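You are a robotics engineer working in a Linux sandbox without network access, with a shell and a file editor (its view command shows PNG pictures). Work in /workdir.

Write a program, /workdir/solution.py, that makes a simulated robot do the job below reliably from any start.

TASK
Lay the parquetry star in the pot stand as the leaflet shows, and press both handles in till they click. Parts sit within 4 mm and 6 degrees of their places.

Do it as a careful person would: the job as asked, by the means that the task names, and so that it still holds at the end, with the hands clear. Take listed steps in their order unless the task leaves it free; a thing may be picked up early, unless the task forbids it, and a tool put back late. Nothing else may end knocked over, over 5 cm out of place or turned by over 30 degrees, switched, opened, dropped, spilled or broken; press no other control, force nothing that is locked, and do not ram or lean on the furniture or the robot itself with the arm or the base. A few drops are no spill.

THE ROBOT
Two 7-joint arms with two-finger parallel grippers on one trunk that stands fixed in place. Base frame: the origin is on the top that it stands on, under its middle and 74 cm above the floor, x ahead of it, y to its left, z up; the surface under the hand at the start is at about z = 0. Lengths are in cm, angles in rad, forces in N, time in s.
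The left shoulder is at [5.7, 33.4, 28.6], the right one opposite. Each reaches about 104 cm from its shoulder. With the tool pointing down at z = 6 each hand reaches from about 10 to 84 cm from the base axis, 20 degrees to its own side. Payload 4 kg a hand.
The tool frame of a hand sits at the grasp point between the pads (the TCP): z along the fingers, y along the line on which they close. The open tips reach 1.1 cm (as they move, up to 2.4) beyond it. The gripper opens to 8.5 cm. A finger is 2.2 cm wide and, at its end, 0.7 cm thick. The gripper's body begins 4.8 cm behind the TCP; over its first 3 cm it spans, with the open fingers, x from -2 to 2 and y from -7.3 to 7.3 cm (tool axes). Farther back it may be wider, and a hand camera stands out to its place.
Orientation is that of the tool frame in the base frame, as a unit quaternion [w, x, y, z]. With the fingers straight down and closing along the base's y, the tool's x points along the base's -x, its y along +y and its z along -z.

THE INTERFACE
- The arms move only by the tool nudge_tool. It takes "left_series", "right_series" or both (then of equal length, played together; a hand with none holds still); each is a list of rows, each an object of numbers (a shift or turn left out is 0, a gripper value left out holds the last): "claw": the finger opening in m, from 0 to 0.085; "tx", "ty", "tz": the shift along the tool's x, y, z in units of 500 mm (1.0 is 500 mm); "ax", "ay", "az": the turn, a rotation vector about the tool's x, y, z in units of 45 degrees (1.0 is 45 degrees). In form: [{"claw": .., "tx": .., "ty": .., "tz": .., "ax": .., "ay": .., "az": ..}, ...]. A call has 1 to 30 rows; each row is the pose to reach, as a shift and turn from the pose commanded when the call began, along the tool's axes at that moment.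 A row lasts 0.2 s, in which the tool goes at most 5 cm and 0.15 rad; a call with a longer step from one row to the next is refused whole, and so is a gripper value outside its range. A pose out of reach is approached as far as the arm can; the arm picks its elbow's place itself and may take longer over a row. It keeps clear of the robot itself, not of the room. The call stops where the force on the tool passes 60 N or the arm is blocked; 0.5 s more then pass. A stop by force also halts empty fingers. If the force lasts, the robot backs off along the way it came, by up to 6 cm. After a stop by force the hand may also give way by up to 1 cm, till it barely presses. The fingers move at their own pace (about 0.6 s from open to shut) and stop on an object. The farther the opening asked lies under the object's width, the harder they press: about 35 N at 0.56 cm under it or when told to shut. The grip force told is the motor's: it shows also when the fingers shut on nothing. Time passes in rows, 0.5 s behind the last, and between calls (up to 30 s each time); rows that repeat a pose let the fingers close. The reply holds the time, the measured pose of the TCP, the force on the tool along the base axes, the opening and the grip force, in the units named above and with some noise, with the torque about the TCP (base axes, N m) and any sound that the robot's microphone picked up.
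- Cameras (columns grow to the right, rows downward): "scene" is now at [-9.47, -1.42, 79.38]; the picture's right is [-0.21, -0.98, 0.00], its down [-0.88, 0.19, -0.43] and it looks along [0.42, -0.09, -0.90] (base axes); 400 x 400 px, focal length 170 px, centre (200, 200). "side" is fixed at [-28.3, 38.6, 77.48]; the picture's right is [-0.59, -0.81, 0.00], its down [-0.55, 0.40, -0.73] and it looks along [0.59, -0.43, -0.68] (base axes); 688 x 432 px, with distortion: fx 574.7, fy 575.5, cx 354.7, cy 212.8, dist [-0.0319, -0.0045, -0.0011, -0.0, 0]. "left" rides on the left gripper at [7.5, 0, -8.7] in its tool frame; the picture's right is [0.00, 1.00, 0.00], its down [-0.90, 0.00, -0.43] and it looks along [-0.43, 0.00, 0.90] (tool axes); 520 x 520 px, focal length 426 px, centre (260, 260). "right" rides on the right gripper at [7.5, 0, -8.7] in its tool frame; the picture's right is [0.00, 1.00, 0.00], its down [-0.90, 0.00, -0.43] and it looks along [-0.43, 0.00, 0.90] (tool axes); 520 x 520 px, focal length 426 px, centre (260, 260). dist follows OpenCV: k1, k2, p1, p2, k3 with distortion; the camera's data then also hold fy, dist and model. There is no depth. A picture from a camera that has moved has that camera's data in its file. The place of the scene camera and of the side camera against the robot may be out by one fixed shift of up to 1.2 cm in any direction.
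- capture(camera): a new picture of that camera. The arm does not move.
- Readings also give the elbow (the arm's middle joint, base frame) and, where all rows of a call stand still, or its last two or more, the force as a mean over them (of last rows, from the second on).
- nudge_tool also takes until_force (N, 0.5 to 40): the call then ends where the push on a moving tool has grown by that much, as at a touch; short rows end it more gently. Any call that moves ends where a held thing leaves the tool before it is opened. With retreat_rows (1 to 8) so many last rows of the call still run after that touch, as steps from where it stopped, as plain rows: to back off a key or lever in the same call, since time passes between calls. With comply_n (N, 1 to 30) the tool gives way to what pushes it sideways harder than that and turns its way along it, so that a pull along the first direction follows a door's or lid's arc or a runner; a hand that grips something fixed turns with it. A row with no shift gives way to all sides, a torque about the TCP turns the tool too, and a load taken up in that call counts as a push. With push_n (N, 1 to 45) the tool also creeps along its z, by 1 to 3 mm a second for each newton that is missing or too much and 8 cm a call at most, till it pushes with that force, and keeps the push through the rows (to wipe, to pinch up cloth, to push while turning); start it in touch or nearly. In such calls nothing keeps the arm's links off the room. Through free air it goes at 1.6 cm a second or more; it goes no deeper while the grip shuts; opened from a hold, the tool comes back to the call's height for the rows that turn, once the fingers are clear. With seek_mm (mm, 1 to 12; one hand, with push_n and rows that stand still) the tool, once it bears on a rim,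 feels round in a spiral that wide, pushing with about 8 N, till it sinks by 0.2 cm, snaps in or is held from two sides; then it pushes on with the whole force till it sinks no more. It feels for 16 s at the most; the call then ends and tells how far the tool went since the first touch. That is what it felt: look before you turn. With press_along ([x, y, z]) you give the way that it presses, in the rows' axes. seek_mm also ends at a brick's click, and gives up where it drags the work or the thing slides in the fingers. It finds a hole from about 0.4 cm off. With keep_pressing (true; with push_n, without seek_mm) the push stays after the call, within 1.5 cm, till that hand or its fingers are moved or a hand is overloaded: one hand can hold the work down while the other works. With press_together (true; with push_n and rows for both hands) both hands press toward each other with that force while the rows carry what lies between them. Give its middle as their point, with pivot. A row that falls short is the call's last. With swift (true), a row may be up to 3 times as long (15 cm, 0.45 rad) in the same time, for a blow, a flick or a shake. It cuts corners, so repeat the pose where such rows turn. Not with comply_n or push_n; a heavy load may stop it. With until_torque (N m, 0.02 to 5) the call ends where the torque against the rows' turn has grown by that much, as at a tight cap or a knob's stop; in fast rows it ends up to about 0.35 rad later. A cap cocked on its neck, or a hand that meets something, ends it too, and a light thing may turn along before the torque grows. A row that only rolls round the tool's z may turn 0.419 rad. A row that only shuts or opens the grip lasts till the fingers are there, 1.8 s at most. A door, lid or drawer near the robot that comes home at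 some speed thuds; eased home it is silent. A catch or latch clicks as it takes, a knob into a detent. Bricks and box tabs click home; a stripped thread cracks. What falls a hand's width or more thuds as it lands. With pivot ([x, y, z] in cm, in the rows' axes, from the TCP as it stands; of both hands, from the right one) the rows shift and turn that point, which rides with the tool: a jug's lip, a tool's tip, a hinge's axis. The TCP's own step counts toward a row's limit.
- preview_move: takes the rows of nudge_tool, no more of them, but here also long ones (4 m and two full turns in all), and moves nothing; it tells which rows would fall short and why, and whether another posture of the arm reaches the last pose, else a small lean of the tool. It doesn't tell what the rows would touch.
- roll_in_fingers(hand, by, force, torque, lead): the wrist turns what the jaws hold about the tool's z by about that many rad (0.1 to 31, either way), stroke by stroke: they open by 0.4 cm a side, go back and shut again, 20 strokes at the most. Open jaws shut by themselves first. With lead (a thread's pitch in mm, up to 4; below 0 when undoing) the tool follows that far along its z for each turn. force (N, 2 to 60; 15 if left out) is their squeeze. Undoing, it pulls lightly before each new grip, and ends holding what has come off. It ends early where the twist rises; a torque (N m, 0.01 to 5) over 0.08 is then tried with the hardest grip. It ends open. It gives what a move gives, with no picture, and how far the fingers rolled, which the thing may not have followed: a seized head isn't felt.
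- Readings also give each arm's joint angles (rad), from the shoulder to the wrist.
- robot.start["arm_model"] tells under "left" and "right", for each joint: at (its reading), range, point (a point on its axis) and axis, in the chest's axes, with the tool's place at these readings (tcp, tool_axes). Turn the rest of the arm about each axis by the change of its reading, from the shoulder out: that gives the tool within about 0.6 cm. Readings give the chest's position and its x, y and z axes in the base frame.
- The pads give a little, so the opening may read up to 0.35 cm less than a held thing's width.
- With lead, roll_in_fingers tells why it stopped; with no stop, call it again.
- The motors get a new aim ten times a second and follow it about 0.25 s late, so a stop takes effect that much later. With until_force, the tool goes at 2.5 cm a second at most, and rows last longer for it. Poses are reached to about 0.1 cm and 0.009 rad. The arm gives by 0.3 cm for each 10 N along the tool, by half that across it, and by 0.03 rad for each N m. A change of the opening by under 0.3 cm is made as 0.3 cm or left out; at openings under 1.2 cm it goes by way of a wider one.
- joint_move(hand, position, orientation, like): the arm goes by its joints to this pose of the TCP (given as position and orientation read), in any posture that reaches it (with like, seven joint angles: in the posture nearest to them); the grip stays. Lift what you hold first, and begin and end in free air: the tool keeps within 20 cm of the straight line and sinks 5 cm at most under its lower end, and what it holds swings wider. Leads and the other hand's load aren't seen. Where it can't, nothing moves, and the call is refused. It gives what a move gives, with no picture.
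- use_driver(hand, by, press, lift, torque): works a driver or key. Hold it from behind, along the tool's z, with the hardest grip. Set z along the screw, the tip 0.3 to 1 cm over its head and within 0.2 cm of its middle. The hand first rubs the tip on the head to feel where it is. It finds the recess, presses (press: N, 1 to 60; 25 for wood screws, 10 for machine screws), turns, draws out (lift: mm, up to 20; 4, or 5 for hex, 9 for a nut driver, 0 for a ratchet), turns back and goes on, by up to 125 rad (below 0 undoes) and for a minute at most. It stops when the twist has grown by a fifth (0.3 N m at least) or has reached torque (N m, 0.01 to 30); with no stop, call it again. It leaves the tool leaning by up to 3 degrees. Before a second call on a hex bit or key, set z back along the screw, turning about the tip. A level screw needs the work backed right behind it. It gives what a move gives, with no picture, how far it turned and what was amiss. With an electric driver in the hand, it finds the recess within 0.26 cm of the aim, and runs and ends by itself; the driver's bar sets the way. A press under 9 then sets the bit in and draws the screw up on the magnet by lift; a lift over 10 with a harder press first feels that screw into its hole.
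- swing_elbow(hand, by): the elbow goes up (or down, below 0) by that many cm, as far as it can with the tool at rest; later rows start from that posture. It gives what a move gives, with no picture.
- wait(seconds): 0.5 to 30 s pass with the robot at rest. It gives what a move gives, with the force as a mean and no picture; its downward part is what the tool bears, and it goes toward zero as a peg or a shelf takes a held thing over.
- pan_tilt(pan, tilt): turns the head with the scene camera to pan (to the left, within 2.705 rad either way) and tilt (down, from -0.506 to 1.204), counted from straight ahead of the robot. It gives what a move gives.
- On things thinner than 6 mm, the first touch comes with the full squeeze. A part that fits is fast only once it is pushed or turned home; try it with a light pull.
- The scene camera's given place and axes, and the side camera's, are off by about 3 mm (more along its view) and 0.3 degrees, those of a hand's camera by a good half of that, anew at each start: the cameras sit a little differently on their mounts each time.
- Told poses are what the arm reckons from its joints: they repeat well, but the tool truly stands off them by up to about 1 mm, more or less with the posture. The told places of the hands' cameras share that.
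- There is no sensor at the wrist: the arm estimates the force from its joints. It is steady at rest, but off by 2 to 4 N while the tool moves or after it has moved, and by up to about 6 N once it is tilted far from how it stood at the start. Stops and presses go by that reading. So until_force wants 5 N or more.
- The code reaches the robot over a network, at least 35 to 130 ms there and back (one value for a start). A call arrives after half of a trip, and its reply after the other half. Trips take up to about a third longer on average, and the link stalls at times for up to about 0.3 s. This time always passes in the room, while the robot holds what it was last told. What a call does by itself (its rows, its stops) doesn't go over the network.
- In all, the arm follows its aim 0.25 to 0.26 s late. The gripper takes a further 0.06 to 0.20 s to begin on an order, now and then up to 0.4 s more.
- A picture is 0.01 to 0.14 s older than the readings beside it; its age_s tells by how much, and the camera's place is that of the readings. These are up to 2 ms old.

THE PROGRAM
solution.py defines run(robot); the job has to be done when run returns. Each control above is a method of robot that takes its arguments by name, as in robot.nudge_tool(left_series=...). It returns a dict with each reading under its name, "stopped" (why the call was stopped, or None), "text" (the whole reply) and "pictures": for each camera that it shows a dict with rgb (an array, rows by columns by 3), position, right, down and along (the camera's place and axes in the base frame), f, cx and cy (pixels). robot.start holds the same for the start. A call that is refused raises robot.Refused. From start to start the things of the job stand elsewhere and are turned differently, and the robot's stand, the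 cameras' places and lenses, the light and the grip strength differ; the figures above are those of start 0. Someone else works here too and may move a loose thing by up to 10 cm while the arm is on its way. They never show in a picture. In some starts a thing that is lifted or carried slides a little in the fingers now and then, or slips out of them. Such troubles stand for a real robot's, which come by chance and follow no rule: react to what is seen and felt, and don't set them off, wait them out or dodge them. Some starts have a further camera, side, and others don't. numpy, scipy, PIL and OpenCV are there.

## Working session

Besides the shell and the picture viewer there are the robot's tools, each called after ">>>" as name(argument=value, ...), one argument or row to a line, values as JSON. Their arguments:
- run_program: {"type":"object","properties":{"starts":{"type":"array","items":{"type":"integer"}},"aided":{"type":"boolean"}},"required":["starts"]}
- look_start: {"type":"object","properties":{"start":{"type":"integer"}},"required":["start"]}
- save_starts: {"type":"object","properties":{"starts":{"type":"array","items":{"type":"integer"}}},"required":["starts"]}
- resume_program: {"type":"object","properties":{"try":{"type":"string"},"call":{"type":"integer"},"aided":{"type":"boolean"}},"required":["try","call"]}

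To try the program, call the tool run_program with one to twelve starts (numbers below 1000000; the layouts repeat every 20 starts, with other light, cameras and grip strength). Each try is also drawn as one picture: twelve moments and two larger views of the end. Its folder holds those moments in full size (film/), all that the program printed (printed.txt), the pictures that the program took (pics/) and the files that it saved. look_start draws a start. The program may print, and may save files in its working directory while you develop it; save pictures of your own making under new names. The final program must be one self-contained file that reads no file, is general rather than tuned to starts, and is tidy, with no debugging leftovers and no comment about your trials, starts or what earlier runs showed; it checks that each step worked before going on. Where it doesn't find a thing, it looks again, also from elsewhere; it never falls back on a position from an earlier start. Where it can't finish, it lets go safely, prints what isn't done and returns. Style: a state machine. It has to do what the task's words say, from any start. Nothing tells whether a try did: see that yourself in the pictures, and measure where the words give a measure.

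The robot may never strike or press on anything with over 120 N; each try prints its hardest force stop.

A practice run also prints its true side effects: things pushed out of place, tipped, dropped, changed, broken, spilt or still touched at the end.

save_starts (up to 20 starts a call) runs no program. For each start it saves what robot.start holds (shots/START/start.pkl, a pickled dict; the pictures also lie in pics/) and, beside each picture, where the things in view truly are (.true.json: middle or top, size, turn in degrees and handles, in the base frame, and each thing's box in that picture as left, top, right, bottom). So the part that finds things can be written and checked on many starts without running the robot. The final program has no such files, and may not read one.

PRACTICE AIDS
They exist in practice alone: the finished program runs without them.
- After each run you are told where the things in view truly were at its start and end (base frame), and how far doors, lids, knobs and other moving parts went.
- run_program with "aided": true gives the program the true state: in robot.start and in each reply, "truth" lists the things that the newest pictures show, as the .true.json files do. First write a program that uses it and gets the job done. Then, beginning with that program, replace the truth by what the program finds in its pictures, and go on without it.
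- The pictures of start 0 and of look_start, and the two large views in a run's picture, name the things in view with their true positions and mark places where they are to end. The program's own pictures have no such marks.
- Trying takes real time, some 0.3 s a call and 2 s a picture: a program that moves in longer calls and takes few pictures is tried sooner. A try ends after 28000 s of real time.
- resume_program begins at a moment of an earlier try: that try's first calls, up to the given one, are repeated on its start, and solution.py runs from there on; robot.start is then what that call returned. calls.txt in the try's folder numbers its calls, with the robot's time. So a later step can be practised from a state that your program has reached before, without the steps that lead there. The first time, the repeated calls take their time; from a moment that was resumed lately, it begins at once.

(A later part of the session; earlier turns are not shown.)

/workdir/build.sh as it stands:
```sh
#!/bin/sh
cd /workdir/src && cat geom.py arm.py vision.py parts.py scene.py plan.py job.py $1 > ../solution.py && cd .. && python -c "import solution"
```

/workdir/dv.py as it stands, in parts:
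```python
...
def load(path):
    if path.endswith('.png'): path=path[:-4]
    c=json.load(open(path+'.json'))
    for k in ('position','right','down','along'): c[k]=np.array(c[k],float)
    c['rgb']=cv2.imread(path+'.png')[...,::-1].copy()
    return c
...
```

```bash
cd /workdir && cat > seq.py <<'EOF'
import glob,json,sys,numpy as np
d0='runs/'+sys.argv[1]
L=[l.split() for l in open(d0+'/calls.txt')]
short={'nudge_tool':'','swing_elbow':'e','joint_move':'J'}
fs=sorted(glob.glob(d0+'/pics/*.json')); fs=[f for f in fs if '/000_' not in f]
out='';t=0;k=0;line=[]
for l in L:
    n=int(l[0]);d=float(l[1])-t;t=float(l[1])
    if l[3]=='capture':
        j=json.load(open(fs[k])); p=np.round(j['position']).astype(int)
        if int(sys.argv[2])<n<int(sys.argv[3]): line.append(f"{out}C{n}{fs[k].split('_')[-1][0]}({p[0]},{p[1]},{p[2]})")
        out='';k+=1
    elif l[3]=='preview_move': out+='p'
    else: out+=f'{short[l[3]]}{d:.1f} '
print(' | '.join(line))
EOF
python seq.py 054_start8009 30 1000
```

```text
p2.6 C33r(42,-26,43) | p2.6 C36r(42,-10,43) | e32.3 p1.7 p3.6 C42r(50,17,24) | p2.3 C45r(51,23,18) | 3.0 p1.5 1.7 1.2 p2.7 C53r(39,13,16) | 1.4 C55r(39,13,14) | 1.1 1.2 0.8 0.7 0.8 0.9 0.8 0.8 0.7 1.4 1.2 p2.0 C69r(39,13,20) | p3.8 C72r(29,12,20) | e2.1 p4.2 0.8 2.1 1.2 p6.6 2.6 e0.9 p6.7 2.6 C86l(28,62,16) | p2.3 C89l(34,60,11) | 3.1 p1.7 1.2 1.2 p4.6 C97l(32,12,19) | 1.4 C99l(32,9,16) | 1.2 1.2 0.7 e1.8 p2.8 C106l(32,7,23) | p3.8 C109l(32,-3,24) | p5.4 1.3 C113l(39,4,24) | e4.7 p1.8 C117l(25,4,24) | p3.8 C120l(27,-30,24) | p5.0 2.6 C124l(29,-24,18) | e4.1 p5.4 C128l(28,-5,16) | p2.3 C131l(28,-5,14) | 3.2 p1.5 0.8 0.8 1.7 1.1 p1.6 C141l(28,-5,28) | 1.3 C143l(38,-4,28) | 1.1 1.1 0.8 0.8 0.8 0.7 0.8 0.8 0.7 1.2 1.2 p2.0 C157l(25,4,28) | p3.8 C160l(25,7,24) | p4.2 0.8 2.2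 1.1 p4.0 C168l(28,-2,24) | p2.4 C171l(33,12,24) | 2.4 p1.5 1.6 1.2 p4.1 C179l(28,-4,25) | 1.4 C181l(34,-5,19) | 1.1 1.2 1.0 1.1 p2.0 C188l(36,-5,16) | p3.7 C191l(36,-5,15) | e1.6 p5.8 2.0 0.8 2.1 1.2 p5.2 C201l(36,-5,20) | p2.4 C204l(39,4,20) | 2.6 p1.5 0.8 1.5 1.2 p3.0 C213l(42,25,24) | 1.5 C215l(47,28,18) | 1.5 0.8 1.1 1.2 p2.0 C222l(36,7,16) | p3.8 C225l(36,7,14) | p6.0 1.9 0.8 2.2 1.2 p4.4 C234l(36,7,20) | p2.4 C237l(30,14,20) | 2.6 p1.6 0.7 0.8 1.6 1.1 p3.1 C247l(37,-7,24) | 1.4 C249l(39,-13,18) | 1.4 0.8 0.8 0.8 0.7 0.8 0.8 0.8 0.7 1.0 1.2 p2.0 C263l(36,3,16) | p3.7 C266l(36,3,15) | p3.9 0.8 2.2 1.2 p7.4 1.6 e2.2 p6.7 2.2 C279l(36,3,20) | p2.2 C282l(30,11,20) | 2.9 p1.6 0.8 0.8 0.7 0.8 0.8 0.7 1.1 1.1 1.0 1.2 p2.4 C298l(46,-29,24) | p3.7 C301l(47,-23,18) | e2.2 p5.4 1.4 C306l(39,-3,16) | e5.4 p4.2 C310l(39,-3,15) | p2.3 C313l(39,-4,20) | 2.7 p1.5 1.5 1.2 p4.6 C321l(42,5,20) | 1.4 C323r(31,18,24) | 1.5 1.0 1.0 1.2 e1.6 p2.0 C331r(32,24,18) | p3.8 C334r(32,24,28) | e1.8 p5.8 2.0 0.7 2.2 1.2 p4.0 C344r(24,30,28) | e1.2 p2.2 C348r(28,15,28) | 2.5 p1.6 0.7 1.6 1.2 p3.3 C357r(36,22,24) | 1.4 C359r(36,28,18) | 1.4 0.8 0.8 0.7 1.0 1.2 p1.9 C368r(28,15,16) | p3.8 C371r(28,15,15) | p4.1 0.8 2.2 1.2 p3.9 C379r(28,15,20) | p2.3 C382r(25,6,20) | 2.3 p1.6 1.2 1.4 1.1 p2.6 C391r(47,-15,24) | p3.8 C394r(48,-9,18) | p5.4 1.4 C398r(39,6,16) | p4.0 C401r(39,5,14) | p2.3 C404r(39,6,20) | 2.8 p1.6 0.7 1.6 1.2 p3.2 C413r(29,4,20) | 1.4 C415r(33,33,24) | 1.6 0.7 0.8 1.0 1.2 e1.1 p1.9 C424r(37,29,18) | p3.8 C427r(37,29,27) | p2.3 0.8 2.2 1.2 p4.8 C435r(29,25,27) | p2.4 C438r(43,21,27) | 2.4 p1.6 0.8 0.8 0.7 0.8 0.8 0.7 1.7 1.2 p5.0 C452r(34,-8,24) | 1.4 C454r(36,-13,18) | 1.5 0.8 0.7 1.1 1.2 p2.0 C462r(36,-1,16) | p3.8 C465r(36,-1,14) | p6.0 1.9 0.8 2.2 1.2 p6.5 e3.3 p6.5 1.0 C478r(36,0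,20) | p2.4 C481r(30,7,20) | 2.0 p1.6 0.7 0.8 1.6 1.2 p2.0 0.8 p2.5 C494r(29,-15,24) | p3.8 C497r(30,-9,18) | p5.3 1.4 C501r(22,12,16) | p3.0 p7.4 1.7 e0.9 p5.3 C510r(21,12,14) | p3.2 C513r(22,12,20) | 3.7 p1.6 1.5 1.2 p5.8 C521r(18,3,20) | 1.4 C523r(26,26,24) | 1.6 0.8 0.8 0.8 0.7 0.8 0.8 1.3 1.2 p2.0 C535r(26,33,18) | p3.8 C538r(29,25,28) | p4.0 0.7 2.2 1.2 p3.1 C546r(19,26,28) | p2.4 C549r(30,16,28) | 3.0 p1.5 0.8 1.6 1.2 p2.5 C558l(32,51,22) | 1.4 C560l(38,50,16) | 1.6 0.7 1.0 1.2 p2.1 C567l(43,10,16) | p3.8 C570l(44,11,14) | p6.0 2.0 0.8 2.1 1.2 p7.3 2.6 e3.6 p8.1 2.6 0.8 1.9 2.2 0.8 1.7 p2.8 C591l(43,10,20) | p3.8 C594l(36,18,20) | e2.2 p5.4 1.3 C599l(39,28,24) | e4.2 p3.8 C603l(43,24,18) | p2.4 C606l(36,10,16) | 2.6 p1.7 0.8 1.5 1.2 p3.3 0.8 p2.5 C618l(36,11,15) | p3.8 C621l(36,10,20) | e1.8 p5.3 1.4 C626l(30,18,20) | p2.2 C629r(28,22,28) | p3.7 C632r(20,28,28) | p5.4 1.4 C636r(24,13,28) | e4.7 p6.6 2.0 p5.0 C643r(30,26,24) | p2.2 C646r(28,20,18) | 2.0 p1.6 0.8 0.8 1.1 1.4 1.2 p3.3 1.0 C658r(42,21,28) | p3.8 C661r(32,19,28) | p5.4 1.4 C665r(45,12,28) | p2.3 C668r(39,2,24) | p3.8 C671r(35,12,24) | p5.4 1.4 C675r(31,-2,24) | e5.7 p4.4 0.8 2.1 1.4 1.2 p2.5 C685l(50,24,16) | p3.8 C688l(52,21,11) | p2.6 0.8 2.1 1.2 p3.6 C696l(43,21,28) | p2.6 C699l(34,23,28) | 2.4 p1.5 0.8 0.8 0.8 0.7 0.8 0.8 0.7 1.0 1.4 1.3 p3.4 C715l(43,11,28) | p3.8 C718l(37,0,24) | e1.3 p5.4 1.4 C723l(38,10,24) | p2.4 C726l(28,-2,24) | p3.8 C729l(39,4,20) | p5.4 1.4 C733l(42,13,20) | p4.5 0.8 2.2 1.4 1.1 p2.6 C742l(51,23,16) | p3.8 C745l(52,20,11) | p4.3 0.8 2.2 1.2 p5.0 C753l(43,21,28) | p2.2 C756l(34,23,28) | 2.1 p1.6 1.2 0.9 1.2 p3.4 C765l(43,11,28) | p3.8 C768l(38,0,24) | e1.6 p5.4 1.4 C773l(38,9,24) | p2.3 C776l(28,-2,24) | p3.8 C779l(36,2,20) | p5.4 1.4 C783l(39,11,20) | e5.3 p6.5 2.2 e1.8 p7.3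 1.9 C792l(51,22,16) | p3.1 C795l(53,19,11) | 3.6 p1.6 0.8 1.6 1.2 p3.0 C804l(44,20,28) | 1.7 1.1 1.2 e3.1 p3.4 C811l(34,23,28) | p2.4 C814l(43,11,28) | 2.6 p1.6 1.5 1.3 p3.3 C822l(37,-1,24) | 1.5 C824l(38,9,24) | 1.5 0.8 0.7 1.0 1.2 p1.9 C832l(28,-2,24) | p3.8 C835r(45,17,22) | e1.8 p4.4 0.8 2.2 1.1 p2.8 C844r(48,15,17) | p3.8 C847r(39,21,18) | p5.3 1.4 C851r(41,27,24) | p6.6 1.9 p6.7 3.4 C858r(45,23,18) | p2.0 C861r(42,11,16) | 2.4 p1.6 0.8 0.7 0.8 0.8 0.7 0.8 0.8 1.6 1.2 p2.6 C876r(43,11,14) | 2.6 1.1 1.2 p7.3 p5.7 e2.3 p3.8 C887r(42,11,20) | e2.0 p2.0 C891r(32,10,20) | 2.1 p1.5 1.7 1.2 p6.0 C899r(33,12,24) | 2.3 2.4 C902r(25,7,24) | 1.8 1.2 e1.6 p5.1 2.0 C909r(39,5,24) | 1.9 2.8 0.9 1.0 1.0 0.9 1.0 1.6 e2.7 p6.7 1.8 p3.5 C924l(22,-39,22) | p2.4 C927l(28,-39,16) | 3.0 p1.6 0.8 0.7 1.6 1.2 p3.7 C937l(32,-38,16) | 2.1 1.0 1.2 p5.6 C943r(38,-52,16) | p1.9 C946r(32,-51,10) | 2.2 p1.6 0.8 0.9 1.6 1.1 p6.0 C956r(32,-2,19) | 2.5 0.8 2.4 C960r(32,0,17) | 1.6 1.2 p5.3 2.2 C966r(32,3,23) | 1.9 2.5 1.0 1.0 0.9 1.0 1.0 1.6 e1.7 p2.8 C978l(33,46,21) | p3.8 C981l(34,51,15) | p5.4 1.3 C985l(42,47,14)
```

```bash
cd /workdir && cat > stub.py <<'EOF'
def run(robot):
    s = robot.start
    print(s.get("stopped"), {k: s[k] for k in s if k.endswith(("position", "width", "grip_force"))})
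EOF
cp stub.py solution.py
```

```text
(no output)
```

>>> resume_program(
  try="054_start8009",
  call=100,
)

```text
start 8009: the program ran to its end; ended at 167 s after 0 calls; force stops 1, the hardest at 60 N; side effects: pq cream1 is still touched; picture: runs/055_start8009/film.png
truly, at the start (base frame, cm): cream diamond middle [40.8, 31.7, 1.6], turned 121.0 degrees; black diamond middle [24.7, 22.4, 1.6], turned 165.0 degrees; cream diamond middle [23.2, -18.7, 1.6], turned -14.0 degrees; black diamond middle [32.0, -12.1, 1.6], turned 24.0 degrees; cream diamond middle [44.3, 20.1, 1.6], turned -7.0 degrees; black diamond middle [40.8, -18.7, 1.6], turned -8.0 degrees; red diamond middle [35.5, 21.8, 1.6], turned -135.0 degrees; red diamond middle [18.9, 28.9, 1.6], turned 179.0 degrees; red diamond middle [41.9, 41.5, 1.3], turned 86.0 degrees; red diamond middle [23.2, -11.5, 1.6], turned -14.0 degrees; red diamond middle [40.8, -11.5, 1.6], turned -8.0 degrees; red diamond middle [32.0, -19.3, 1.6], turned 24.0 degrees; bar handle middle [32.1, 41.0, 1.1], turned 63.0 degrees; bar handle middle [28.3, -29.7, 1.6], turned -90.0 degrees; pot stand middle [32.0, 5.0, 1.8], turned -90.0 degrees; parquetry project board middle [32.0, 5.0, 1.2], turned -90.0 degrees
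truly, at the end (base frame, cm): cream diamond middle [40.8, 31.7, 1.6], turned 121.0 degrees; black diamond middle [24.7, 22.4, 1.6], turned 165.0 degrees; cream diamond middle [30.8, 2.5, 2.5], turned -96.0 degrees; black diamond middle [32.0, -12.1, 1.6], turned 24.0 degrees; cream diamond middle [35.1, 6.8, 2.6], turned 30.0 degrees; black diamond middle [40.8, -18.7, 1.6], turned -8.0 degrees; red diamond middle [35.5, 21.8, 1.6], turned -135.0 degrees; red diamond middle [18.9, 28.9, 1.6], turned 179.0 degrees; red diamond middle [41.9, 41.5, 1.3], turned 86.0 degrees; red diamond middle [23.2, -11.5, 1.6], turned -14.0 degrees; red diamond middle [40.8, -11.5, 1.6], turned -8.0 degrees; red diamond middle [32.0, -19.3, 1.6], turned 24.0 degrees; bar handle middle [32.1, 41.0, 1.1], turned 62.0 degrees; bar handle middle [28.3, -29.7, 1.6], turned -90.0 degrees; pot stand middle [32.0, 5.0, 1.8], turned -90.0 degrees; parquetry project board middle [32.0, 5.0, 1.2], turned -90.0 degrees
stopped in row 3 (left hand): the force on the tool passed its limit at 60 N (the readings are from after the stop); the commanded pose is now the measured one {'left_position': [32.13, 1.45, 5.56], 'left_width': 3.01, 'left_grip_force': 0.4, 'right_position': [14.65, -59.58, 31.93], 'right_width': 8.5, 'right_grip_force': 0.1, 'chest position': [-0.0, -0.0, 28.57]}
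```

```bash
cd /workdir && ./build.sh && cmp solution.py v/final_candidate3.py && echo "final build restored"
```

```text
final build restored
```

View /workdir/runs/054_start8009/film.png

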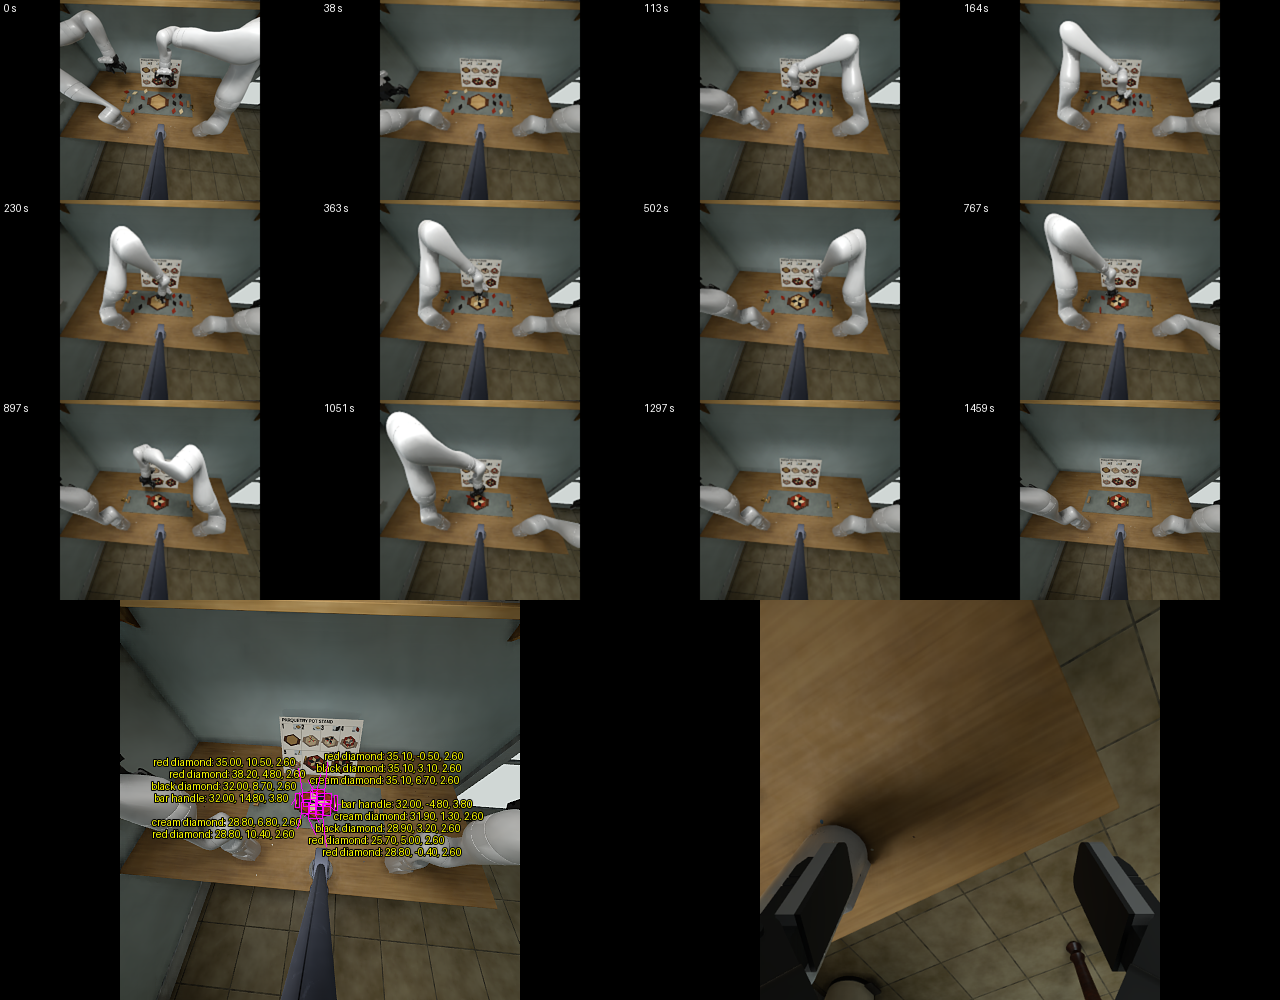

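```bash
cd /workdir && cmp solution.py runs/054_start8018/solution.py && echo "identical to the tested program" && python -m py_compile solution.py && awk 'length>120' solution.py | wc -l && tail -4 solution.py
```

```text
identical to the tested program
0


def run(robot):
    Job(robot).run()
```

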